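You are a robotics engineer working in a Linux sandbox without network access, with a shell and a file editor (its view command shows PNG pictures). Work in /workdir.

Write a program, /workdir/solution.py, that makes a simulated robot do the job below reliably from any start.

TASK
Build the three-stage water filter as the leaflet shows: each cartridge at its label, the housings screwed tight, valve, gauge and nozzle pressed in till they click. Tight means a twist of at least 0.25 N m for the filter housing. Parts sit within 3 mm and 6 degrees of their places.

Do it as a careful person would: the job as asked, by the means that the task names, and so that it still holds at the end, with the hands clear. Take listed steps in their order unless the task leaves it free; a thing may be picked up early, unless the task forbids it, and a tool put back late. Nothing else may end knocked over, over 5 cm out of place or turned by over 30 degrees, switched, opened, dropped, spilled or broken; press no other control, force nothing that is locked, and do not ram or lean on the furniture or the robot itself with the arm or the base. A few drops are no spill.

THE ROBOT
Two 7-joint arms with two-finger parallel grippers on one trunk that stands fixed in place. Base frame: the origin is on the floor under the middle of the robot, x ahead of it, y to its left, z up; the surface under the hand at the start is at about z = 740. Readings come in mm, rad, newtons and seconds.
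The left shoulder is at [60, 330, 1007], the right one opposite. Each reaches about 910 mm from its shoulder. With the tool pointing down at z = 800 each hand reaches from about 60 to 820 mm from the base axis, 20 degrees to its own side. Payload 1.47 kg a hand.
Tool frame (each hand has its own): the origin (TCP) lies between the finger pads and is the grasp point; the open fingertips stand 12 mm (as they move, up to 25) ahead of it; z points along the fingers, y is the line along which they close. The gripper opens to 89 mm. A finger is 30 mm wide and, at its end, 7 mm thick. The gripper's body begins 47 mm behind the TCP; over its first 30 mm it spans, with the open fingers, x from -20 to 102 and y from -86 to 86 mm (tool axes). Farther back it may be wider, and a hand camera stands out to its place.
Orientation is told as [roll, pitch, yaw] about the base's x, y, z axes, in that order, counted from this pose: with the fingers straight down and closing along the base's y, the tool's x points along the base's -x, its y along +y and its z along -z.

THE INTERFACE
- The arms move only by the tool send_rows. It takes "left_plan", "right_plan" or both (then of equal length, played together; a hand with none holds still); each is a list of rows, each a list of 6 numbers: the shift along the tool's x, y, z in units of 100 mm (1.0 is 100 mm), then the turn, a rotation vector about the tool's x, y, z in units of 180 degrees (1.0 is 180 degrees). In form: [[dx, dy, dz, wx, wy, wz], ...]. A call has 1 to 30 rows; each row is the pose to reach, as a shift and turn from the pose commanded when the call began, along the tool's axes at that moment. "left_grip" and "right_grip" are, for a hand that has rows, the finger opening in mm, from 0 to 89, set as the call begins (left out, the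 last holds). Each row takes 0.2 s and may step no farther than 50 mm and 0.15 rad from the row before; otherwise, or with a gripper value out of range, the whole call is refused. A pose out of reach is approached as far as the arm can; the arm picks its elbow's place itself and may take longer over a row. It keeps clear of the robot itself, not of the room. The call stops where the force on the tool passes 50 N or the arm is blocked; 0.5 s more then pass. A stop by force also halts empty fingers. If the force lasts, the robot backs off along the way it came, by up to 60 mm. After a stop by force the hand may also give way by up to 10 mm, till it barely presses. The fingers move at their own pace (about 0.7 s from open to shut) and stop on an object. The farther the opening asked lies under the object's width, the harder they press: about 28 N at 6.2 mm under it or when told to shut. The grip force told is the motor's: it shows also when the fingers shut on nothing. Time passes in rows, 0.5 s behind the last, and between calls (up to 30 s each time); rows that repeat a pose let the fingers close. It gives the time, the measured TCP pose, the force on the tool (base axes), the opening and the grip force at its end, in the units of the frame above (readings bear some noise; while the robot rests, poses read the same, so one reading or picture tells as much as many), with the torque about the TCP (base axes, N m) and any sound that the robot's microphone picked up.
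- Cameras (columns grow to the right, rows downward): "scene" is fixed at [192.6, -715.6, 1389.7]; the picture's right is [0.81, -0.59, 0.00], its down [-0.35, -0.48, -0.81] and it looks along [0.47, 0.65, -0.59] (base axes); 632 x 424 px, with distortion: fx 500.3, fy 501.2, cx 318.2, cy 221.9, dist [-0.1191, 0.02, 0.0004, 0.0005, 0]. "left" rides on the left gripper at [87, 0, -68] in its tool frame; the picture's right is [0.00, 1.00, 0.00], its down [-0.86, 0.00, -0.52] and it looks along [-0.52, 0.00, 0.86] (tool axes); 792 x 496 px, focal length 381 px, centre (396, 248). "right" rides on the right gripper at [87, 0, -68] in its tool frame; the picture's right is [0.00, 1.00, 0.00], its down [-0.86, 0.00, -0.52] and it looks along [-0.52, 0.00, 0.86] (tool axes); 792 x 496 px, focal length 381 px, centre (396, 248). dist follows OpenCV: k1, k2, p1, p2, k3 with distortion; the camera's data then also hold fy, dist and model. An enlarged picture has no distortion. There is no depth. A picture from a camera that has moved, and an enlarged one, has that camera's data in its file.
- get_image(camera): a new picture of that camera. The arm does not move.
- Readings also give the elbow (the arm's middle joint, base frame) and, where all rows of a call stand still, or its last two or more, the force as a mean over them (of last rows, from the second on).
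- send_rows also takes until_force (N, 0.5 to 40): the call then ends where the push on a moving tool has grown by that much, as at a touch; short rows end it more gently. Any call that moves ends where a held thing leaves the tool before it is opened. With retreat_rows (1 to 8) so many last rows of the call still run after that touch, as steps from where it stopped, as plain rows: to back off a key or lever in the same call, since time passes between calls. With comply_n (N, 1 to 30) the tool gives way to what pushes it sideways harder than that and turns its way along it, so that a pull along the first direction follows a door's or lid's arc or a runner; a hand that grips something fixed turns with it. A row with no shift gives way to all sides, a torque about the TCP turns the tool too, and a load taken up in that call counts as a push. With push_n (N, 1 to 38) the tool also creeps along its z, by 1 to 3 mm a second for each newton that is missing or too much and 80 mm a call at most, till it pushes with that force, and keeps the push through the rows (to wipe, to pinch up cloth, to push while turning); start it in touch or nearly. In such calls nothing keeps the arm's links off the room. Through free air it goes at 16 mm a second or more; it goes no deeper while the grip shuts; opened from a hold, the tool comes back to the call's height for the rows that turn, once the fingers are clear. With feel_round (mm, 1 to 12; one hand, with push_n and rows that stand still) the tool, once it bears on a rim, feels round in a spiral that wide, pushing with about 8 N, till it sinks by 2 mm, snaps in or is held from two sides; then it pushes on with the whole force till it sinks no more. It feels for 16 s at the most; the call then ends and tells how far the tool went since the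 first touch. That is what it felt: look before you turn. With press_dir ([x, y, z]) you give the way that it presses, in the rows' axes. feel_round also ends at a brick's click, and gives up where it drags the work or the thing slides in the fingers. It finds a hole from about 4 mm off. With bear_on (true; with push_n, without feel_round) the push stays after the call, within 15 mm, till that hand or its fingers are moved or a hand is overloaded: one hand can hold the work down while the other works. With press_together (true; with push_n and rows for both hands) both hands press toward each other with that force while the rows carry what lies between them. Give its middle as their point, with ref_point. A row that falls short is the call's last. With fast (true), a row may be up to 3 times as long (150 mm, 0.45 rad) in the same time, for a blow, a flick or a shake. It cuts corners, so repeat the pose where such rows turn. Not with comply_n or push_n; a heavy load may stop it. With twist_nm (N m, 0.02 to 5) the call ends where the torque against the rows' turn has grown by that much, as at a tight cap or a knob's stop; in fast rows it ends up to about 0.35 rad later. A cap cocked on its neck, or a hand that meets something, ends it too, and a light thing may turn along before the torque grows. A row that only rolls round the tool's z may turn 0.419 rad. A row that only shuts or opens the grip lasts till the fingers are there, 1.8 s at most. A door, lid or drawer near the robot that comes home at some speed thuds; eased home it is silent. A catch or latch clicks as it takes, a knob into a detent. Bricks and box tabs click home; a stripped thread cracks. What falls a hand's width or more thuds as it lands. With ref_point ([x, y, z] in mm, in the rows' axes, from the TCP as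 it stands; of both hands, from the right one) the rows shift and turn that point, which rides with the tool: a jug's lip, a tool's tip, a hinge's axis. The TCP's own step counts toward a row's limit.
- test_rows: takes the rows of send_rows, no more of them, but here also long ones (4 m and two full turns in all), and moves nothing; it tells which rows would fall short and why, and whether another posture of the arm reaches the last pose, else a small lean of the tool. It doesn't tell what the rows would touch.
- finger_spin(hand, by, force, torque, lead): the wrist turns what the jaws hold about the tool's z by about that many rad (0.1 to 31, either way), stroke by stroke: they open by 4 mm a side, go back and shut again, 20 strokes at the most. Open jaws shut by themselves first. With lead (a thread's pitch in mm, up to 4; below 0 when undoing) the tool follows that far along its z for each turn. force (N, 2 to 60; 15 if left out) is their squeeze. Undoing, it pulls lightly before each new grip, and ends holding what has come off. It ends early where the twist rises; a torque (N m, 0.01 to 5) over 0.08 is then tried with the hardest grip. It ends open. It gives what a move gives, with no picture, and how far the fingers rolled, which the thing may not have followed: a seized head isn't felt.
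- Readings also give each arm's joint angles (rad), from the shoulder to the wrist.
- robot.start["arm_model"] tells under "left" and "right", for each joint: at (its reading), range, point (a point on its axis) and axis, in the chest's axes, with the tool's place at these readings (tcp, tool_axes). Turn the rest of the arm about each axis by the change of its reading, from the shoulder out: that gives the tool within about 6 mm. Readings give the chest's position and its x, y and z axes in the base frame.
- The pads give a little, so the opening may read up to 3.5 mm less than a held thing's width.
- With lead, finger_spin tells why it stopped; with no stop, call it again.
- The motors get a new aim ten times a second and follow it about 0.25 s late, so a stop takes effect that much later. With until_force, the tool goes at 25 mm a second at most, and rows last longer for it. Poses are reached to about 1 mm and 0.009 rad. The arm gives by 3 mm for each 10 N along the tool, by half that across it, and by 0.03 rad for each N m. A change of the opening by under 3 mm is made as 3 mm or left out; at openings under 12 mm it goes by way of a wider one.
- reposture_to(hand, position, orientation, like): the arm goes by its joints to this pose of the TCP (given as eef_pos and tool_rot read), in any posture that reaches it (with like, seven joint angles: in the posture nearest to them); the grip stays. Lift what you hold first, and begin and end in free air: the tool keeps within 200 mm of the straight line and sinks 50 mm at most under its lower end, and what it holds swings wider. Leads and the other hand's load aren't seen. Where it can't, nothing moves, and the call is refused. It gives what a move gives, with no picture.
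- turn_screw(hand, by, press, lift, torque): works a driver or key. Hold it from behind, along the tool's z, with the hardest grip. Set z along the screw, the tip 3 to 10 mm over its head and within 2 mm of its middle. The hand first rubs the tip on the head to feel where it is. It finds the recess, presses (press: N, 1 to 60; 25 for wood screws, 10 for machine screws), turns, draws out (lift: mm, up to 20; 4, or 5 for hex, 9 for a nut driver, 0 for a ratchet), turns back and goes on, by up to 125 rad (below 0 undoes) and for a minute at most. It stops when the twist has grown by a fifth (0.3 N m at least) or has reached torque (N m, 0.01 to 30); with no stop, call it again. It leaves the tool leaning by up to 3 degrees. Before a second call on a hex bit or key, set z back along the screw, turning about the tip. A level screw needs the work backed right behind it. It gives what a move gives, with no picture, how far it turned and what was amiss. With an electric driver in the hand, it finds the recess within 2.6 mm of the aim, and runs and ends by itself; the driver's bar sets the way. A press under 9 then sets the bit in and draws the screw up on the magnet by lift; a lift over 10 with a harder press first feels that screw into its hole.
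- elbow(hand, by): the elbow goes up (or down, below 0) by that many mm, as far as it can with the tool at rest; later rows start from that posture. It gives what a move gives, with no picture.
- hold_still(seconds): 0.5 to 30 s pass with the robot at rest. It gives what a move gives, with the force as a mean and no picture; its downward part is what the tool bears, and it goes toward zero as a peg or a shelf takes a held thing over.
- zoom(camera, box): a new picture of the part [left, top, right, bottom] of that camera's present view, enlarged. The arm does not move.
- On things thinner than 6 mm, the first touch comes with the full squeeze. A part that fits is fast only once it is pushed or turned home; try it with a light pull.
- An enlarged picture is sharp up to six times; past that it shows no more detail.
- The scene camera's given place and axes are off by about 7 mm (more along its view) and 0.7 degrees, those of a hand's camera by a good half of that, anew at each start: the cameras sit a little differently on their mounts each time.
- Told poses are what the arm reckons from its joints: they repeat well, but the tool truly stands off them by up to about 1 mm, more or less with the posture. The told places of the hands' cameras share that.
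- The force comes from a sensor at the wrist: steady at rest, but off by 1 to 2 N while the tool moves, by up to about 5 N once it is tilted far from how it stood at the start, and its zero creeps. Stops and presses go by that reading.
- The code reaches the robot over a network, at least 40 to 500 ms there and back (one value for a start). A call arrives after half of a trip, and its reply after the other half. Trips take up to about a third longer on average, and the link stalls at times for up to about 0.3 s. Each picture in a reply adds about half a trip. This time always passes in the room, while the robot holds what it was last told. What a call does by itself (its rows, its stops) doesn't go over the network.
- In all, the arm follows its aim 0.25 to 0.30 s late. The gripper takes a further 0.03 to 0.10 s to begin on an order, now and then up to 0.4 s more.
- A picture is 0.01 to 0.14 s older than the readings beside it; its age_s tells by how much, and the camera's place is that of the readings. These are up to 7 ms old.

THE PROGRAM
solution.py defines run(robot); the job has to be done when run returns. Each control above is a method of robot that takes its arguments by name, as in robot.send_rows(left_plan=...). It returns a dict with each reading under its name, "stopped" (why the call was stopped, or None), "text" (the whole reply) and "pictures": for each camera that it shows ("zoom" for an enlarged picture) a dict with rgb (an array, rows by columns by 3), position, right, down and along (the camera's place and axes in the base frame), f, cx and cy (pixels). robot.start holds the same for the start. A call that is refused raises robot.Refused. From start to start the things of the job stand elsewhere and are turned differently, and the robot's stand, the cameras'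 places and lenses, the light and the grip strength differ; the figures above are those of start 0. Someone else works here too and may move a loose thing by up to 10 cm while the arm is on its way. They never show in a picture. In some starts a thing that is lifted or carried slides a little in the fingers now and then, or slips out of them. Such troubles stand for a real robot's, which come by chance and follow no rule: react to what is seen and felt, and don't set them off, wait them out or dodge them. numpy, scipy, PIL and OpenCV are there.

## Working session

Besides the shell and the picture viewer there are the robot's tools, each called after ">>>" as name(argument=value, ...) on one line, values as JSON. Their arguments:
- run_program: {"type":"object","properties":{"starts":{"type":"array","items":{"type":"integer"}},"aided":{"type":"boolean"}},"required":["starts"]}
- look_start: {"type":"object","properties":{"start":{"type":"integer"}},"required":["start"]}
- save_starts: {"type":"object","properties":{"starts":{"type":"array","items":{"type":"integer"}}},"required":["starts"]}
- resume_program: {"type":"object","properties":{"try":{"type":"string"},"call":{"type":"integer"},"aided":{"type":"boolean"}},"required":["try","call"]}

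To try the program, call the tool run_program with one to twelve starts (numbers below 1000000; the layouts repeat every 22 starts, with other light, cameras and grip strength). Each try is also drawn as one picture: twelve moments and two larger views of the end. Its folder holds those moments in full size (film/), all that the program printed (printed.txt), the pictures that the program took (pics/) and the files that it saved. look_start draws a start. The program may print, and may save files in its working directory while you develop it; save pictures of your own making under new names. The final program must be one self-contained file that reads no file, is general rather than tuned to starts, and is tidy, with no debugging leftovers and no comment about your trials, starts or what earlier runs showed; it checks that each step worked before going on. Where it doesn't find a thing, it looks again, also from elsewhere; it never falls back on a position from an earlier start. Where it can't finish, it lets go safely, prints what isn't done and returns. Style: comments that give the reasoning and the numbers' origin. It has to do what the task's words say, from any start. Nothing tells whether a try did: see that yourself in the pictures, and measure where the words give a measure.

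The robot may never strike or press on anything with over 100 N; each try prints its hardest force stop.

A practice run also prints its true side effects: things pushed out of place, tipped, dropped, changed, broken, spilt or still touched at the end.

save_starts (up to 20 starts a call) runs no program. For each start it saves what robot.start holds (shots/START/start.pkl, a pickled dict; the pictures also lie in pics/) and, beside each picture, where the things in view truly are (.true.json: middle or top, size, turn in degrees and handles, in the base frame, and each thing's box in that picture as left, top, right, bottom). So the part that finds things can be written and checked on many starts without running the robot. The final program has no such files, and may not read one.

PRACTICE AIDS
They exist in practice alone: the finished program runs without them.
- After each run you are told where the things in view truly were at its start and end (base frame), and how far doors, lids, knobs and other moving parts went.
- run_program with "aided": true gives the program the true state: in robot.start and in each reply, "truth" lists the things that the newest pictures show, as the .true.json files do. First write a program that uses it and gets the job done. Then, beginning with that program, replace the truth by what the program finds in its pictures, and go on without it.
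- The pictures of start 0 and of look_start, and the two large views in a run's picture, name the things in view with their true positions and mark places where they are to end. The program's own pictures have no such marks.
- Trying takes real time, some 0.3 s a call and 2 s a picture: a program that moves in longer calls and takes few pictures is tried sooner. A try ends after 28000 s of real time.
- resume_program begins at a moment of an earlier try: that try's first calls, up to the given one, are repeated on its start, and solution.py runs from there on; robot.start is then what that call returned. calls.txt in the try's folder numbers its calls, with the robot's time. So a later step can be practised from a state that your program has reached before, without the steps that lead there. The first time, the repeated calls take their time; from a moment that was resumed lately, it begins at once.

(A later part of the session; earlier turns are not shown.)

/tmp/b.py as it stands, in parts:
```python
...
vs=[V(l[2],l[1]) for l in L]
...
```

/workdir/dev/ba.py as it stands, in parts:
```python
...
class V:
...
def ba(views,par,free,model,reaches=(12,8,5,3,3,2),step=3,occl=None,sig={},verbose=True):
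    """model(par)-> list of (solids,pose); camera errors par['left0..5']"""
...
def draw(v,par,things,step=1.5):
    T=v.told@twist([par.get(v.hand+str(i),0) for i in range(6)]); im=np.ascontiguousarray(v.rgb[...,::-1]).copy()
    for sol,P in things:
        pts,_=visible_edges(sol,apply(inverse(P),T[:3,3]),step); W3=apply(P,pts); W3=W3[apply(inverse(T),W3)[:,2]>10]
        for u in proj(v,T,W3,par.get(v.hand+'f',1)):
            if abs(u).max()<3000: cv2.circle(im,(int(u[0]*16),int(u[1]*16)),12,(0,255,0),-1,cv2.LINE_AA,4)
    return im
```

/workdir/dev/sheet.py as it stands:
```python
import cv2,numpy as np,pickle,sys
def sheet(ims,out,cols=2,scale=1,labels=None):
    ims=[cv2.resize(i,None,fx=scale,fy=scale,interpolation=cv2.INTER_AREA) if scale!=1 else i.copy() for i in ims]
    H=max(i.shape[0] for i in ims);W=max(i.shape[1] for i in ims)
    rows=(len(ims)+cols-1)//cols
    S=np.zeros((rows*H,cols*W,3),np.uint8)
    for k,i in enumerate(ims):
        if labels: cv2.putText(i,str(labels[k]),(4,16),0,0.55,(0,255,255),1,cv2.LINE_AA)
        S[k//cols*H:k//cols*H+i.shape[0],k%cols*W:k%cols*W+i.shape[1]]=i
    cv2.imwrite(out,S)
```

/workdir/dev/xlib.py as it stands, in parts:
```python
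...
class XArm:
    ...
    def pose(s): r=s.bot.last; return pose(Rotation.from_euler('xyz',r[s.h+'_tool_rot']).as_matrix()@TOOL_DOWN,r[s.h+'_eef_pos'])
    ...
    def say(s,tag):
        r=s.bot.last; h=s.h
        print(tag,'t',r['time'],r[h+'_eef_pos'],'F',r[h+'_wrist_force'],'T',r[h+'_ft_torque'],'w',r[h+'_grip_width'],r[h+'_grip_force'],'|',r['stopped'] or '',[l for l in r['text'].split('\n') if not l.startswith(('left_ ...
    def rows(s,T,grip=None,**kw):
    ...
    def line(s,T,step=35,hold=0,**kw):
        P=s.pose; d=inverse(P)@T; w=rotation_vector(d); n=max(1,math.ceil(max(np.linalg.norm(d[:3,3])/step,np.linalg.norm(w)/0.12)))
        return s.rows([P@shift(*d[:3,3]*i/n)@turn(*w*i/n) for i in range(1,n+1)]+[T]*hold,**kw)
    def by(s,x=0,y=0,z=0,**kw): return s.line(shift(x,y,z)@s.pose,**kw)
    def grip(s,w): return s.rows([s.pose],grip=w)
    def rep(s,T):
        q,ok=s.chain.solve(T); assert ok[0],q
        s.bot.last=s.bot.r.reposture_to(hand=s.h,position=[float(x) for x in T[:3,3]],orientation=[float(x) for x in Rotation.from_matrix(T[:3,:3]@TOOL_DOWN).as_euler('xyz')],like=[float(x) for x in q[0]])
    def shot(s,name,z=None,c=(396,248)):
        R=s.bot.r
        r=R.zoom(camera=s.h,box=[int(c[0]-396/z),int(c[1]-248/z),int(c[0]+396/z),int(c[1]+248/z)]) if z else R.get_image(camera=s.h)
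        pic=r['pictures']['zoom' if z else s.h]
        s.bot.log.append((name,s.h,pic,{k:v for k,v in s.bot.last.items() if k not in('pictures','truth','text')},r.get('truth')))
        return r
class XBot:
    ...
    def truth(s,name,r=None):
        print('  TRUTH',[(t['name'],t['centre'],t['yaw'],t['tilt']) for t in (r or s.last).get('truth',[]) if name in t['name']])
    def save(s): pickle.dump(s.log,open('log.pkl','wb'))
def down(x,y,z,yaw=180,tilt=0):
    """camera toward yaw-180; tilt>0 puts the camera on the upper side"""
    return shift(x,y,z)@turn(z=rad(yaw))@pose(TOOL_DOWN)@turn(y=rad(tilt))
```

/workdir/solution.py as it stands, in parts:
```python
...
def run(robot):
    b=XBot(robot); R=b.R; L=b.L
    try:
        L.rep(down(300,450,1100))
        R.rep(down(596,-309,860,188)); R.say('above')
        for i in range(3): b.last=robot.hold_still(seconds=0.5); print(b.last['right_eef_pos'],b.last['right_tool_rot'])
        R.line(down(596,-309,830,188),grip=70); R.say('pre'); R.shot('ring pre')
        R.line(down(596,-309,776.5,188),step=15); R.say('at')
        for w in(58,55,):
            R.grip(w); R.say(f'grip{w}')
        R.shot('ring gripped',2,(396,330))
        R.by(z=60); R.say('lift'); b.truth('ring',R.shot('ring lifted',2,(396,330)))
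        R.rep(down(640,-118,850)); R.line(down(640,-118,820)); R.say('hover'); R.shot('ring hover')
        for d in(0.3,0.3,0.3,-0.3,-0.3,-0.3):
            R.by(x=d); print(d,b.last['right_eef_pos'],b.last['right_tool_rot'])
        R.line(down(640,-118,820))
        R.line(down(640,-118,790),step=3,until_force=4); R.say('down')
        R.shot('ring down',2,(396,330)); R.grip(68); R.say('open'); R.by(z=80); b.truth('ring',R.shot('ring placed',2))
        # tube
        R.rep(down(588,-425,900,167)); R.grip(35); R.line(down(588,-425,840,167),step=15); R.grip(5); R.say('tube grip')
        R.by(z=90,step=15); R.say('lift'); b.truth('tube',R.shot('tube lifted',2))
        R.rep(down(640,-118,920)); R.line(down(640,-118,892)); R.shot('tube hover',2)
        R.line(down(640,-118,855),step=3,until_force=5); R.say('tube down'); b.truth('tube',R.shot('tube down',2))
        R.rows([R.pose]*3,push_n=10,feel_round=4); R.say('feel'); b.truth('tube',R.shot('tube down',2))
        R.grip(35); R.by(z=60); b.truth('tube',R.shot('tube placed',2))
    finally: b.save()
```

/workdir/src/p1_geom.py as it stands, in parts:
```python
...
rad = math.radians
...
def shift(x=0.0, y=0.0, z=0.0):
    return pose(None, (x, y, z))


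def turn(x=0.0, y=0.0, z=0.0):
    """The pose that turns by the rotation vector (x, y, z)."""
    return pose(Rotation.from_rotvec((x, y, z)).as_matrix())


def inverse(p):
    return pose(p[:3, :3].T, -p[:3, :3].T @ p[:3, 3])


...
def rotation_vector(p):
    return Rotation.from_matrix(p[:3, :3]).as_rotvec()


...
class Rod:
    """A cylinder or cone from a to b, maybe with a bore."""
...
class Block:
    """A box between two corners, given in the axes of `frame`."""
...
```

```bash
cd /workdir; cat > dev/show.py <<'E'
import sys,glob; sys.path.insert(0,'/workdir/dev')
from sheet import *
d=sorted(glob.glob('/workdir/runs/*'))[-1]
print(d); print(open(d+'/printed.txt').read())
L=pickle.load(open(d+'/log.pkl','rb'))
sheet([np.ascontiguousarray(l[2]['rgb'][...,::-1]) for l in L],'/workdir/v/a.png',cols=3,scale=float(sys.argv[1]) if len(sys.argv)>1 else .66,labels=[l[0] for l in L])
E
python3 dev/show.py
```

```text
/workdir/runs/008_start0
above t 7.1 [595.9, -308.5, 860.4] F [-0.1, 0.1, 0.2] T [-0.02, -0.01, 0.0] w 88.9 0.0 |  
[596.4, -308.7, 860.4] [0.0, 0.002, -3.002]
[596.4, -308.7, 860.3] [0.0, 0.002, -3.002]
[596.4, -308.7, 860.3] [0.0, 0.002, -3.002]
pre t 12.6 [595.5, -308.8, 829.9] F [0.1, -0.1, 0.3] T [0.03, 0.01, 0.0] w 70.0 0.1 |  
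at t 14.8 [596.3, -309.4, 776.6] F [0.2, -0.1, -0.1] T [0.02, 0.02, 0.01] w 70.0 0.2 |  
grip58 t 16.1 [596.0, -309.4, 776.4] F [0.2, 0.0, 0.1] T [0.0, 0.03, 0.01] w 58.1 0.1 |  
grip55 t 17.1 [596.0, -309.4, 776.5] F [0.0, 0.1, 0.1] T [-0.01, -0.01, 0.01] w 56.0 2.1 |  
lift t 19.1 [596.3, -309.4, 836.1] F [0.1, 0.1, 0.2] T [-0.02, 0.01, 0.0] w 54.9 0.2 |  
  TRUTH [('seal ring', [507.0, -322.0, 760.0], -82.0, 0), ('seal ring', [595.0, -309.0, 760.0], -81.0, 0), ('seal ring', [685.0, -296.0, 760.0], -82.0, 0)]
hover t 23.8 [640.3, -116.6, 819.7] F [0.1, 0.1, 0.2] T [-0.01, 0.02, -0.01] w 54.9 0.1 |  
0.3 [640.3, -116.6, 819.5] [0.0, 0.002, 3.14]
0.3 [640.4, -116.6, 819.6] [0.0, 0.002, 3.14]
0.3 [640.4, -116.6, 819.6] [0.0, 0.002, 3.14]
-0.3 [640.3, -116.6, 819.6] [0.0, 0.002, 3.14]
-0.3 [640.4, -116.6, 819.6] [0.0, 0.002, 3.14]
-0.3 [639.5, -117.6, 819.5] [0.0, 0.002, 3.14]
down t 35.9 [640.3, -117.9, 791.4] F [-0.4, -0.1, 0.3] T [0.0, -0.03, -0.01] w 54.9 0.0 | stopped in row 11 (right hand): the force on the tool changed by as much as was asked; the commanded pose now lies on the row's line, as far along as the tool got ["stopped in row 11 (right hand): the force on the tool changed by as much as was asked; the commanded pose now lies on the row's line, as far along as the tool got"]
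open t 37.7 [640.4, -117.9, 791.5] F [0.1, 0.2, 0.0] T [-0.03, 0.02, 0.0] w 67.9 0.1 |  
  TRUTH [('seal ring', [507.0, -322.0, 760.0], -82.0, 0), ('seal ring', [595.0, -309.0, 760.0], -81.0, 0), ('seal ring', [685.0, -296.0, 760.0], -82.0, 0)]
tube grip t 46.1 [587.5, -424.3, 840.4] F [0.2, 0.3, 0.0] T [-0.03, 0.02, 0.0] w 12.9 21.7 |  
lift t 48.4 [587.7, -424.8, 930.1] F [0.3, 0.3, -0.1] T [-0.04, 0.05, -0.01] w 12.9 22.5 |  
  TRUTH [('core tube', [540.0, -414.0, 790.0], -103.0, 0), ('core tube', [588.0, -425.0, 881.0], -103.0, 0), ('core tube', [637.0, -436.0, 790.0], -103.0, 0), ('tube block', [588.0, -425.0, 755.0], -103.0, 0)]
tube down t 55.6 [639.8, -118.2, 864.5] F [0.4, 0.1, 0.1] T [-0.01, 0.03, -0.01] w 12.9 21.5 | stopped in row 13 (right hand): the force on the tool changed by as much as was asked; the commanded pose now lies on the row's line, as far along as the tool got ["stopped in row 13 (right hand): the force on the tool changed by as much as was asked; the commanded pose now lies on the row's line, as far along as the tool got"]
  TRUTH [('core tube', [540.0, -414.0, 790.0], -103.0, 0), ('core tube', [640.0, -118.0, 814.0], -90.0, 1), ('core tube', [637.0, -436.0, 790.0], -103.0, 0)]
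feel t 73.6 [639.9, -117.9, 862.1] F [1.0, 0.1, 6.9] T [-0.1, -0.05, 0.0] w 12.9 21.3 |  ['the right tool went since the first touch: [-0.6, -0.2, -2.1]']
  TRUTH [('core tube', [540.0, -414.0, 790.0], -103.0, 0), ('core tube', [640.0, -118.0, 814.0], -74.0, 1), ('core tube', [637.0, -436.0, 790.0], -103.0, 0)]
  TRUTH [('core tube', [540.0, -414.0, 790.0], -103.0, 0), ('core tube', [640.0, -118.0, 814.0], -74.0, 0), ('core tube', [637.0, -436.0, 790.0], -103.0, 0)]
```

View /workdir/v/a.png

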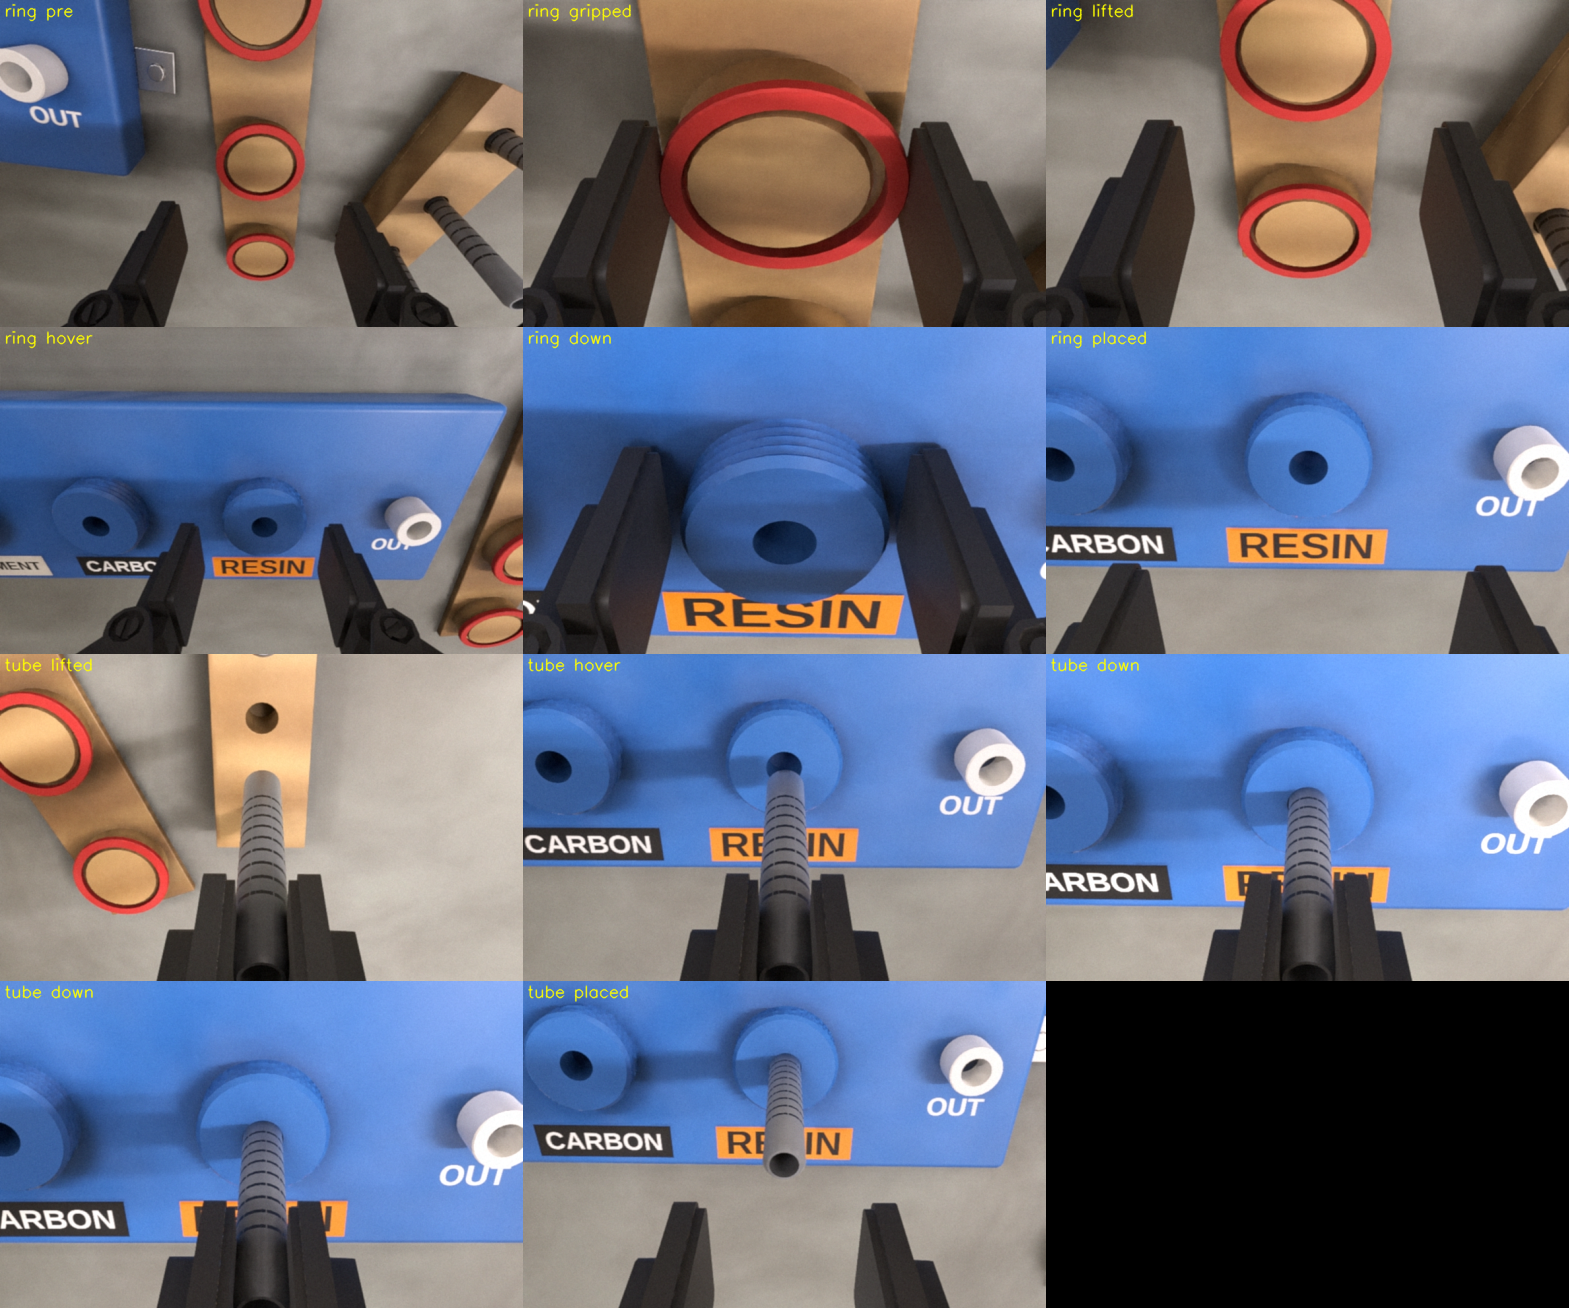

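```bash
cd /workdir; sed -i "s/'left joints','right joints'))/'left joints','right joints','stopped'))/; s/r\['stopped'\] or ''/(r['stopped'] or '')[:150]/" dev/xlib.py
cat > dev/e3.py <<'E'
def run(robot):
    b=XBot(robot); R=b.R; L=b.L
    try:
        L.rep(down(300,450,1100))
        R.rep(down(640,-30,860)); R.line(down(640,-30,830)); R.shot('m')
        for d in([0.3,0,0],[0.3,0,0],[0.3,0,0],[0.3,0,0],[0,0.5,0],[0,0.5,0],[0,-0.5,0],[-1,0,0],[0,0,-10],[0,0,10],[2,0,0],[-2,0,0]):
            R.by(*d); R.shot(f'm{d}')
        R.by(z=40)
        R.rep(down(596,-309,860,188))
        R.line(down(596,-309,776.5,188),step=15,grip=68)
        for w in(53,50,46):
            R.grip(w); R.say(f'grip{w}')
        R.shot('ring gripped',2,(396,330))
        R.by(z=60); R.say('lift'); b.truth('ring',R.shot('ring lifted',2,(396,330)))
        R.rep(down(640,-118,850)); R.line(down(640,-118,820)); R.say('hover'); R.shot('ring hover')
        R.line(down(640,-118,790),step=3,until_force=4); R.say('down')
        R.shot('ring down',2,(396,330)); R.grip(68); R.say('open'); R.by(z=80); b.truth('ring',R.shot('ring placed',2))
        R.rep(down(588,-425,900,167)); R.grip(35); R.line(down(588,-425,840,167),step=15); R.grip(5); R.by(z=90,step=15)
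        R.rep(down(640,-118,920)); R.line(down(640,-118,892))
        R.line(down(640,-118,855),step=3,until_force=5); R.say('tube down')
        R.grip(35); R.by(z=80)
        R.rep(down(300,-450,1100))
        # cartridge by the left hand, leaning outward
        L.rep(down(635,271,920,150,35)); L.grip(62); L.line(down(635,271,860,150,35)); L.line(down(635,271,803,150,35)@shift(z=-8),step=15); L.grip(30); L.say('cart grip')
        L.by(z=150); b.truth('resin',L.shot('cart lifted'))
        L.rep(down(640,-118,960,145,35)@shift(z=-8)); L.line(down(640,-118,930,145,35)@shift(z=-8)); b.truth('resin',L.shot('cart hover'))
        L.line(down(640,-118,840,145,35)@shift(z=-8),step=4,until_force=5); L.say('cart down'); b.truth('resin',L.shot('cart down'))
        L.grip(62); L.line(L.pose@shift(z=-60)); b.truth('resin',L.shot('cart placed'))
        L.by(z=60)
        # standing housing
        L.rep(down(526,243,940,150,35)); L.grip(76); L.line(down(526,243,880,150,35)); L.line(down(526,243,812,150,35)@shift(z=-5),step=15); L.grip(40); L.say('h grip')
        L.by(z=170); b.truth('hous',L.shot('h lifted'))
        L.rep(down(640,-118,970,145,35)@shift(z=-5)); L.line(down(640,-118,940,145,35)@shift(z=-5)); b.truth('hous',L.shot('h hover'))
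        L.line(down(640,-118,840,145,35)@shift(z=-5),step=4,until_force=5); L.say('h down'); b.truth('hous',L.shot('h down'))
        L.grip(76); L.line(L.pose@shift(z=-70)); b.truth('hous',L.shot('h placed'))
        L.by(z=60); L.rep(down(300,450,1100))
        R.rep(down(640,-118,930)); R.grip(70); R.line(down(640,-118,872),step=15); R.say('at')
        for i in range(3):
            b.last=robot.finger_spin(hand='right',by=4,force=20,torque=0.3,lead=3); R.say('spin'); b.truth('hous',R.shot('spun'))
    finally: b.save()
E
cat src/p1_geom.py src/p3_kin.py dev/xlib.py dev/e3.py > solution.py
sed -i 's/^L=pickle.load(open(d+.\/log.pkl.,.rb.))/&[int(sys.argv[2]) if len(sys.argv)>2 else 0:]/' dev/show.py
```

```text
(no output)
```

>>> run_program(starts=[0], aided=true)

```text
start 0: the program ran to its end; ended at 196 s after 98 calls; force stops 0; side effects: none; picture: runs/009_start0/film.png
truly, at the start (base frame, mm): seal ring middle [507.0, -322.0, 760.0], turned -82.0 degrees; core tube middle [540.0, -414.0, 790.0], turned -103.0 degrees; sediment cartridge middle [763.0, 261.0, 776.0], turned -169.0 degrees; seal ring middle [596.0, -309.0, 760.0], turned -82.0 degrees; core tube middle [588.0, -425.0, 790.0], turned -103.0 degrees; carbon cartridge middle [810.0, 196.0, 776.0], turned -28.0 degrees; seal ring middle [685.0, -296.0, 760.0], turned -82.0 degrees; core tube middle [637.0, -436.0, 790.0], turned -103.0 degrees; resin cartridge middle [635.0, 271.0, 776.0], turned -55.0 degrees; filter housing middle [549.0, 388.0, 767.0], turned 31.0 degrees; filter housing middle [526.0, 243.0, 787.0], turned -114.0 degrees; filter housing middle [735.0, 376.0, 767.0], turned 156.0 degrees; inlet valve middle [786.0, 50.0, 748.0], turned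 143.0 degrees; pressure gauge middle [884.0, -150.0, 762.0], turned -117.0 degrees; outlet nozzle middle [886.0, -254.0, 747.0], turned -96.0 degrees; seal holder middle [596.0, -309.0, 750.0], turned -82.0 degrees
truly, at the end (base frame, mm): seal ring middle [508.0, -327.0, 760.0], turned -81.0 degrees; core tube middle [540.0, -414.0, 790.0], turned -103.0 degrees; sediment cartridge middle [763.0, 261.0, 776.0], turned -169.0 degrees; seal ring middle [596.0, -306.0, 761.0], turned -79.0 degrees; core tube middle [640.0, -118.0, 814.0], turned -88.0 degrees; seal ring middle [686.0, -298.0, 760.0], turned -81.0 degrees; core tube middle [637.0, -436.0, 790.0], turned -103.0 degrees; resin cartridge middle [641.0, -119.0, 820.0], turned -60.0 degrees; filter housing middle [549.0, 388.0, 767.0], turned 31.0 degrees; filter housing middle [640.0, -118.0, 823.0], turned -83.0 degrees; filter housing middle [735.0, 376.0, 767.0], turned 156.0 degrees; inlet valve middle [786.0, 50.0, 748.0], turned 143.0 degrees; pressure gauge middle [884.0, -150.0, 762.0], turned -117.0 degrees; outlet nozzle middle [886.0, -254.0, 747.0], turned -96.0 degrees; fitting block middle [775.0, -150.0, 751.0], turned 180.0 degrees; seal holder middle [597.0, -312.0, 750.0], turned -81.0 degrees
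esin cartridge', [635.0, 271.0, 926.0], -55.0, 0)]
  TRUTH [('resin cartridge', [640.0, -118.0, 903.0], -60.0, 0)]
cart down t 95.5 [636.9, -115.6, 853.0] F [1.1, -1.7, -0.5] T [0.19, 0.07, 0.1] w 37.4 27.1 | stopped in row 23 (left hand): the force on the tool changed by as much as was asked; the commanded pose now lies on the row's line, as far along as t 
  TRUTH [('resin cartridge', [641.0, -119.0, 820.0], -60.0, 0)]
  TRUTH [('resin cartridge', [641.0, -119.0, 820.0], -60.0, 0)]
h grip t 110.2 [523.5, 244.0, 815.1] F [0.9, -1.9, -0.3] T [0.22, 0.04, 0.12] w 53.2 27.9 |  
  TRUTH [('filter housing', [549.0, 388.0, 767.0], 31.0, 90), ('filter housing', [526.0, 243.0, 958.0], -114.0, 0), ('filter housing', [735.0, 376.0, 767.0], 156.0, 90)]
  TRUTH [('filter housing', [549.0, 388.0, 767.0], 31.0, 90), ('filter housing', [640.0, -120.0, 917.0], -119.0, 0), ('filter housing', [735.0, 376.0, 767.0], 156.0, 90)]
h down t 123.6 [637.2, -115.9, 857.1] F [-2.0, 0.2, 0.3] T [0.19, 0.02, 0.13] w 52.5 27.8 | stopped in row 25 (left hand): the force on the tool changed by as much as was asked; the commanded pose now lies on the row's line, as far along as t 
  TRUTH [('filter housing', [549.0, 388.0, 767.0], 31.0, 90), ('filter housing', [640.0, -118.0, 828.0], -114.0, 0), ('filter housing', [735.0, 376.0, 767.0], 156.0, 90)]
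  TRUTH [('filter housing', [549.0, 388.0, 767.0], 31.0, 90), ('filter housing', [640.0, -118.0, 828.0], -114.0, 0), ('filter housing', [735.0, 376.0, 767.0], 156.0, 90)]
at t 139.3 [640.1, -117.8, 871.3] F [0.5, 0.7, -0.1] T [-0.1, 0.07, 0.0] w 70.0 0.0 |  
spin t 158.0 [639.3, -118.1, 869.8] F [0.5, 0.7, -0.3] T [-0.11, 0.06, 0.0] w 66.5 0.0 |  ['fingers rolled: 3.997', 'strokes: 3']
  TRUTH [('filter housing', [549.0, 388.0, 767.0], 31.0, 90), ('filter housing', [640.0, -118.0, 827.0], 16.0, 0), ('filter housing', [735.0, 376.0, 767.0], 156.0, 90)]
spin t 177.1 [639.2, -118.2, 867.8] F [0.9, 0.5, -0.3] T [-0.08, 0.12, -0.01] w 66.5 0.1 |  ['fingers rolled: 3.997', 'strokes: 3']
  TRUTH [('filter housing', [549.0, 388.0, 767.0], 31.0, 90), ('filter housing', [640.0, -118.0, 825.0], 146.0, 0), ('filter housing', [735.0, 376.0, 767.0], 156.0, 90)]
spin t 195.0 [639.9, -117.7, 866.3] F [0.5, 0.6, -0.2] T [-0.1, 0.08, -0.01] w 67.5 0.2 |  ['fingers rolled: 3.997', 'strokes: 2']
  TRUTH [('filter housing', [549.0, 388.0, 767.0], 31.0, 90), ('filter housing', [640.0, -118.0, 823.0], -83.0, 0), ('filter housing', [735.0, 376.0, 767.0], 156.0, 90)]
```

```bash
cd /workdir; python3 dev/show.py .55 13 | cut -c1-400
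```

```text
/workdir/runs/009_start0
grip53 t 36.8 [596.0, -308.7, 775.8] F [0.1, 0.2, 0.0] T [-0.03, 0.02, 0.0] w 56.0 10.4 |  
grip50 t 38.0 [596.0, -308.7, 775.8] F [0.1, 0.3, 0.2] T [-0.06, 0.02, 0.0] w 56.0 21.4 |  
grip46 t 39.7 [596.1, -308.7, 775.8] F [0.1, 0.3, 0.0] T [-0.05, 0.01, -0.01] w 56.0 28.0 |  
lift t 41.6 [596.1, -308.9, 833.3] F [-0.1, 0.3, -0.1] T [-0.03, -0.02, -0.01] w 45.5 0.1 | stopped in row 2 (right hand): the held thing left the tool; the commanded pose is now the measured one 
  TRUTH [('seal ring', [508.0, -327.0, 760.0], -81.0, 0), ('seal ring', [596.0, -306.0, 761.0], -79.0, 9), ('seal ring', [686.0, -298.0, 760.0], -81.0, 0)]
hover t 45.0 [640.3, -118.8, 819.7] F [0.0, 0.2, -0.3] T [-0.03, -0.01, -0.01] w 45.5 0.1 |  
down t 48.7 [640.1, -118.1, 792.9] F [0.0, 0.1, 0.6] T [-0.01, 0.03, 0.0] w 45.5 0.0 | stopped in row 10 (right hand): the force on the tool changed by as much as was asked; the commanded pose now lies on the row's line, as far along as  
open t 50.7 [640.1, -118.1, 792.9] F [0.1, 0.2, -0.2] T [-0.03, 0.02, 0.0] w 67.5 0.2 |  
  TRUTH [('seal ring', [508.0, -327.0, 760.0], -81.0, 0), ('seal ring', [596.0, -306.0, 761.0], -79.0, 9), ('seal ring', [686.0, -298.0, 760.0], -81.0, 0)]
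tube down t 68.6 [640.3, -118.0, 878.2] F [0.2, 0.3, -0.4] T [-0.04, 0.02, -0.01] w 12.9 18.1 | stopped in row 8 (right hand): the force on the tool changed by as much as was asked; the commanded pose now lies on the row's line, as far along as t 
cart grip t 83.5 [630.4, 273.2, 809.0] F [0.8, -1.7, -0.6] T [0.18, 0.03, 0.12] w 37.4 27.4 |  
  TRUTH [('resin cartridge', [635.0, 271.0, 926.0], -55.0, 0)]
  TRUTH [('resin cartridge', [640.0, -118.0, 903.0], -60.0, 0)]
cart down t 95.5 [636.9, -115.6, 853.0] F [1.1, -1.7, -0.5] T [0.19, 0.07, 0.1] w 37.4 27.1 | stopped in row 23 (left hand): the force on the tool changed by as much as was asked; the commanded pose now lies on the row's line, as far along as t 
  TRUTH [('resin cartridge', [641.0, -119.0, 820.0], -60.0, 0)]
  TRUTH [('resin cartridge', [641.0, -119.0, 820.0], -60.0, 0)]
h grip t 110.2 [523.5, 244.0, 815.1] F [0.9, -1.9, -0.3] T [0.22, 0.04, 0.12] w 53.2 27.9 |  
  TRUTH [('filter housing', [549.0, 388.0, 767.0], 31.0, 90), ('filter housing', [526.0, 243.0, 958.0], -114.0, 0), ('filter housing', [735.0, 376.0, 767.0], 156.0, 90)]
  TRUTH [('filter housing', [549.0, 388.0, 767.0], 31.0, 90), ('filter housing', [640.0, -120.0, 917.0], -119.0, 0), ('filter housing', [735.0, 376.0, 767.0], 156.0, 90)]
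h down t 123.6 [637.2, -115.9, 857.1] F [-2.0, 0.2, 0.3] T [0.19, 0.02, 0.13] w 52.5 27.8 | stopped in row 25 (left hand): the force on the tool changed by as much as was asked; the commanded pose now lies on the row's line, as far along as t 
  TRUTH [('filter housing', [549.0, 388.0, 767.0], 31.0, 90), ('filter housing', [640.0, -118.0, 828.0], -114.0, 0), ('filter housing', [735.0, 376.0, 767.0], 156.0, 90)]
  TRUTH [('filter housing', [549.0, 388.0, 767.0], 31.0, 90), ('filter housing', [640.0, -118.0, 828.0], -114.0, 0), ('filter housing', [735.0, 376.0, 767.0], 156.0, 90)]
at t 139.3 [640.1, -117.8, 871.3] F [0.5, 0.7, -0.1] T [-0.1, 0.07, 0.0] w 70.0 0.0 |  
spin t 158.0 [639.3, -118.1, 869.8] F [0.5, 0.7, -0.3] T [-0.11, 0.06, 0.0] w 66.5 0.0 |  ['fingers rolled: 3.997', 'strokes: 3']
  TRUTH [('filter housing', [549.0, 388.0, 767.0], 31.0, 90), ('filter housing', [640.0, -118.0, 827.0], 16.0, 0), ('filter housing', [735.0, 376.0, 767.0], 156.0, 90)]
spin t 177.1 [639.2, -118.2, 867.8] F [0.9, 0.5, -0.3] T [-0.08, 0.12, -0.01] w 66.5 0.1 |  ['fingers rolled: 3.997', 'strokes: 3']
  TRUTH [('filter housing', [549.0, 388.0, 767.0], 31.0, 90), ('filter housing', [640.0, -118.0, 825.0], 146.0, 0), ('filter housing', [735.0, 376.0, 767.0], 156.0, 90)]
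spin t 195.0 [639.9, -117.7, 866.3] F [0.5, 0.6, -0.2] T [-0.1, 0.08, -0.01] w 67.5 0.2 |  ['fingers rolled: 3.997', 'strokes: 2']
  TRUTH [('filter housing', [549.0, 388.0, 767.0], 31.0, 90), ('filter housing', [640.0, -118.0, 823.0], -83.0, 0), ('filter housing', [735.0, 376.0, 767.0], 156.0, 90)]
```

View /workdir/v/a.png

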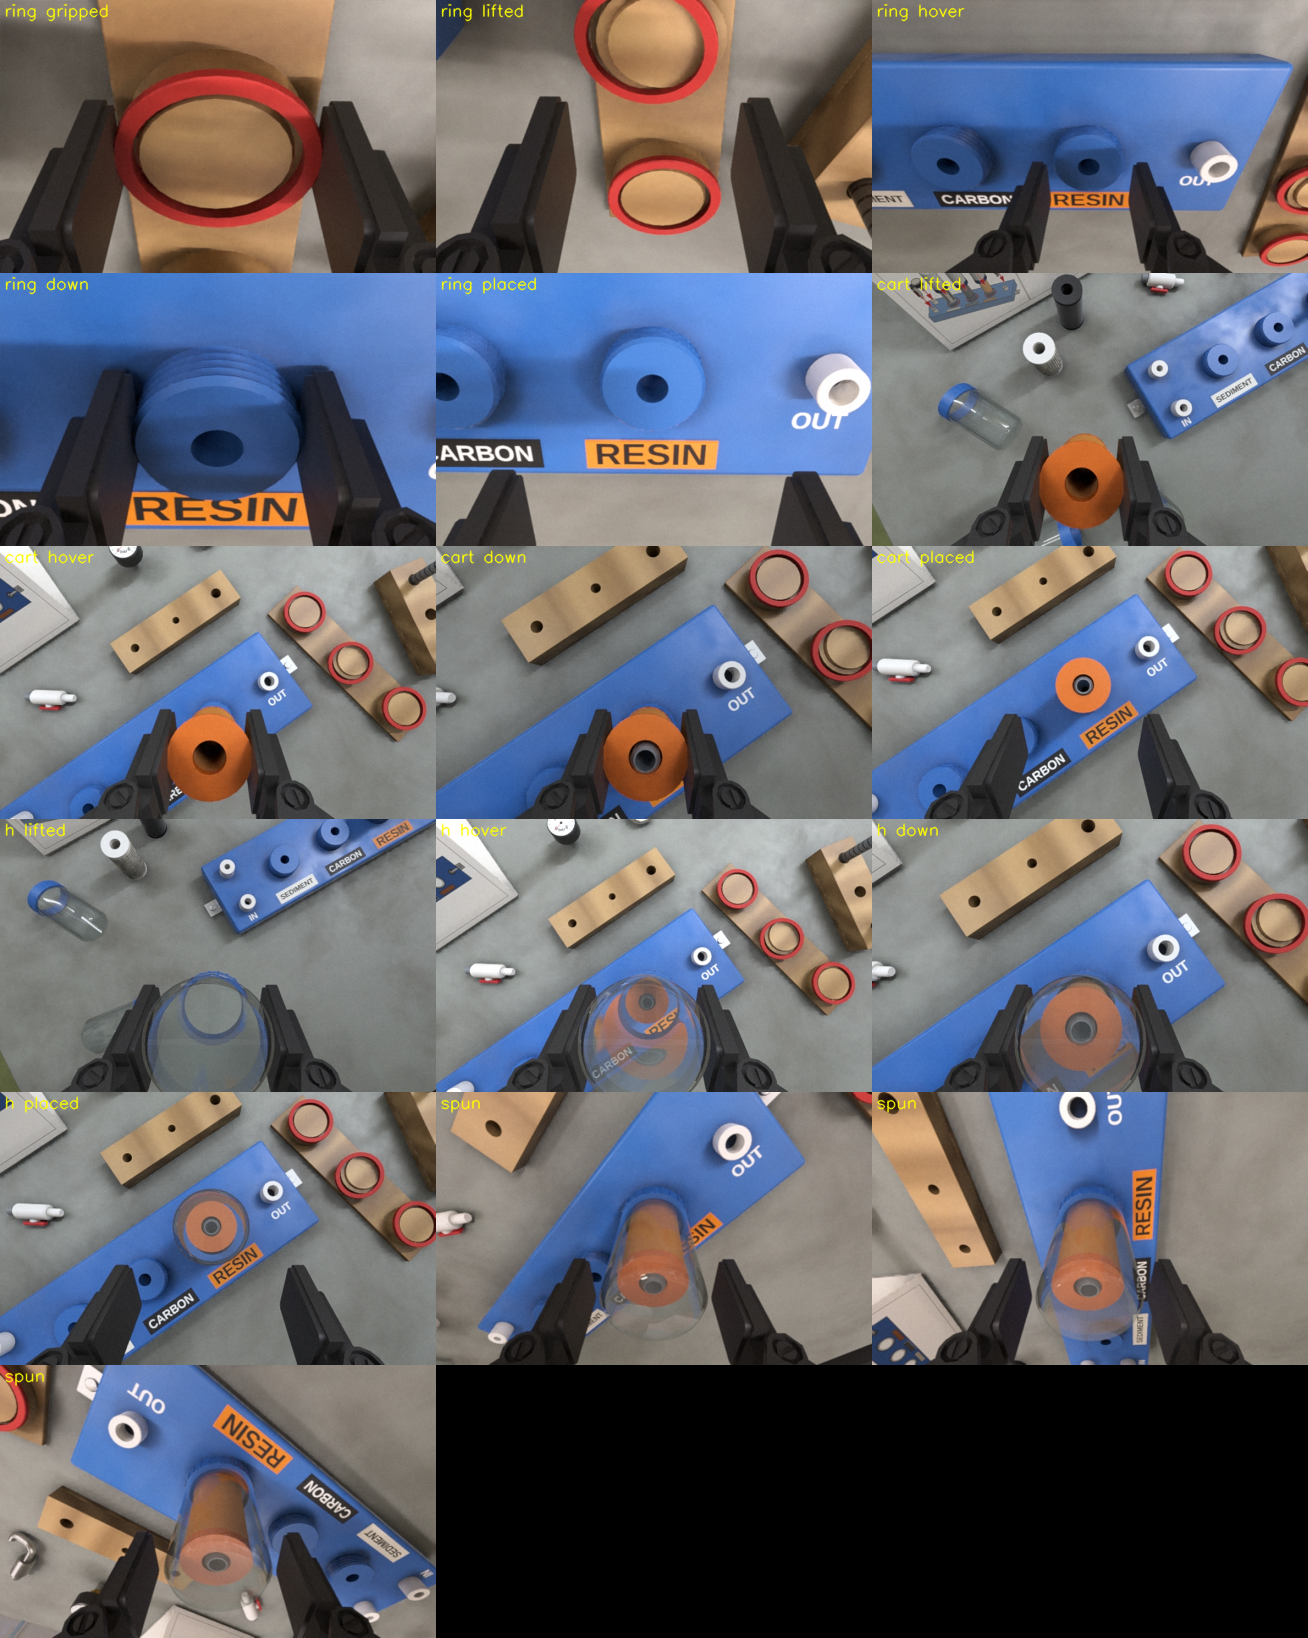

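```bash
cd /workdir; cat > /tmp/h.py <<'E'
import sys; sys.path.insert(0,'/workdir/dev')
from ba import *
src=open('/tmp/b.py').read(); exec(src[src.index('L=pickle'):src.index('p=dict(')])
P=pickle.load(open('/workdir/dev/p1.pkl','rb'))
v23=vs[23]; v24=vs[24]; v25=vs[25]; v29=vs[29]
L=pickle.load(open('/workdir/runs/009_start0/log.pkl','rb'))
p=dict(P); p.update(X=640,Y=-30,A=-157.08,h=30,x0=-198,x1=198,w=59,sp=88,bh=14,br=21.7,bb=6.9,ph=16,pr=11,vx=-168,gx=-168,nx=168,vy=-28,gy=32,ny=0,lw=33,l0=-54,l1=-36)
vv=[V(l[2],l[1]) for l in L[:13]]
camr=[f'right{i}' for i in range(6)]
p=ba(vv[:1],p,camr,man,reaches=(14,10,7,5,3,2,2))
ref=None
for v,l in zip(vv,L):
    q=ba([v],p,['X','Y','Z'],man,reaches=(4,2,2),verbose=False)
    true=v.told[:3,3]-np.array([q['X']-640,q['Y']+30,q['Z']-740])
    if ref is None: ref=(true,v.told[:3,3],np.array(l[3]['right_eef_pos']))
    print(l[0],'true',np.round(true-ref[0],2),'toldcam',np.round(v.told[:3,3]-ref[1],2),'tcp',np.round(l[3]['right_eef_pos']-ref[2],2),l[3]['right_tool_rot'],np.round(rotation_vector(v.told@inverse(vv[0].told))*1000,1))
D=['d0','d1','d2']
def hold(p):
    s=[Block((-125,-30,0),(125,30,p['ph']))]
    for x in(-90,0,90): s+=[Rod((x,0,p['ph']),(x,0,18),p['por']),Rod((x,0,18),(x,0,21),21),Rod((x,0,18),(x,0,22),28,bore=23.1)]
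    return [(s,shift(596+p.get('d0',0),-309+p.get('d1',0),740+p.get('d2',0))@turn(z=rad(8)))]
p.update(ph=6,por=27)
q=ba([v23],p,D,hold,reaches=(8,6,4,3),step=1); q=ba([v23],q,D+['ph','por'],hold,reaches=(4,3,2,2),step=1)
def tb(p):
    s=[Block((-p['bl'],-p['bw'],0),(p['bl'],p['bw'],30))]
    for x in(-50,0,50): s+=[Rod((x,0,30),(x,0,94),6.5,bore=p['tb']),Rod((x,0,29.5),(x,0,30.1),p['hr'])]
    return [(s,shift(588+p.get('d0',0),-425+p.get('d1',0),740+p.get('d2',0))@turn(z=rad(-13)))]
p.update(bl=75,bw=22,tb=5,hr=7.5)
q2=ba([v24,v25],p,D,tb,reaches=(8,6,4,3),step=1); q2=ba([v24,v25],q2,D+['bl','bw','tb','hr'],tb,reaches=(6,4,3,2),step=1)
def fb(p):
    s=[Block((-89,-24,0),(89,24,22))]+[Rod((x,0,21.5),(x,0,22.1),r) for x,r in((p['x1'],p['r1']),(0,p['r2']),(p['x3'],p['r3']))]
    return [(s,shift(775+p.get('d0',0),-150+p.get('d1',0),740+p.get('d2',0))@turn(z=rad(-90)))]
p.update(x1=-64,x3=64,r1=5.5,r2=4.5,r3=6.5)
q3=ba(vs[:10],p,['x1','x3','r1','r2','r3'],fb,reaches=(5,4,3,2),step=2)
sheet([draw(v23,q,hold(q),1),draw(v24,q2,tb(q2)),draw(v25,q2,tb(q2)),draw(vs[9],q3,fb(q3))],'/workdir/v/a.png')
E
python3 /tmp/h.py
```

```text
{'right0': -1.31, 'right1': 13.45, 'right2': -3.18, 'right3': 7.69, 'right4': 0.97, 'right5': -0.27}
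med|e| per view [0.51]
m true [0. 0. 0.] toldcam [0. 0. 0.] tcp [0. 0. 0.] [0.0, -0.007, -3.14] [0. 0. 0.]
m[0.3, 0, 0] true [ 0.97 -0.59  0.09] toldcam [ 1.1 -0.4  0.2] tcp [ 0.8 -0.6  0.3] [0.0, -0.007, -3.14] [ 0.3  0.1 -0.2]
m[0.3, 0, 0] true [ 1.03 -0.7  -0.87] toldcam [ 0.9 -0.6 -0.9] tcp [ 0.7 -0.6 -1.1] [0.0, -0.007, -3.14] [-0.1  0.3  0.1]
m[0.3, 0, 0] true [ 1.04 -0.74 -0.62] toldcam [ 0.9 -0.6 -0.7] tcp [ 0.8 -0.5 -1. ] [0.0, -0.007, -3.14] [0.1 0.  0.2]
m[0.3, 0, 0] true [ 1.04 -0.57 -0.67] toldcam [ 0.9 -0.6 -0.7] tcp [ 0.8 -0.5 -1. ] [0.0, -0.007, -3.14] [0.1 0.  0.2]
m[0, 0.5, 0] true [ 1.05 -0.6  -0.74] toldcam [ 0.9 -0.6 -0.7] tcp [ 0.8 -0.5 -1. ] [0.0, -0.007, -3.14] [0.1 0.  0.1]
m[0, 0.5, 0] true [ 1.74  0.01 -0.5 ] toldcam [ 1.4  0.3 -0.9] tcp [ 1.1  0.4 -1. ] [0.0, -0.007, -3.14] [ 0.4 -0.1 -0. ]
m[0, -0.5, 0] true [ 1.72  0.06 -0.56] toldcam [ 1.4  0.3 -0.8] tcp [ 1.1  0.3 -1. ] [0.0, -0.007, -3.14] [ 0.4 -0.1 -0.1]
m[-1, 0, 0] true [-0.03  0.05 -0.81] toldcam [ 0.1  0.  -0.7] tcp [-0.2  0.  -0.8] [0.0, -0.007, -3.14] [ 0.1 -0.4  0.2]
m[0, 0, -10] true [ -0.78  -0.62 -11.45] toldcam [ -0.2  -0.6 -10.4] tcp [ 0.  -0.3 -9.7] [0.0, -0.005, -3.14] [ 0.3 -0.2  0. ]
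m[0, 0, 10] true [-0.04  0.06 -1.04] toldcam [ 0.1  0.3 -0.6] tcp [-0.4 -0.1 -1.3] [0.002, -0.007, -3.14] [ 0.3 -0.2  0.4]
m[2, 0, 0] true [ 2.77 -0.4  -0.29] toldcam [ 2.1 -0.3 -1. ] tcp [ 2.  -0.5 -1.1] [0.0, -0.007, -3.14] [ 0.  -0.4  0.3]
m[-2, 0, 0] true [-0.16  0.32 -1.01] toldcam [ 0.1  0.5 -0.8] tcp [ 0.3 -0.6 -0.8] [0.0, -0.007, -3.14] [ 0.2 -0.1  0.4]
{'d0': -5.09, 'd1': -0.72, 'd2': 5.08}
med|e| per view [1.04]
{'d0': -8.46, 'd1': -2.04, 'd2': 7.49, 'ph': 4.62, 'por': 27.0}
med|e| per view [0.68]
{'d0': 0.12, 'd1': 3.26, 'd2': -2.36}
med|e| per view [0.91, 0.58]
{'d0': 0.29, 'd1': 3.66, 'd2': -2.78, 'bl': 74.72, 'bw': 22.39, 'tb': 5.57, 'hr': 7.1}
med|e| per view [0.67, 0.44]
{'x1': -64.94, 'x3': 64.77, 'r1': 5.1, 'r2': 4.07, 'r3': 6.11}
med|e| per view [0.11, 0.37, 0.17, 0.25, 0.14, 0.2, 0.59, 0.12, 0.55, 0.21]
```

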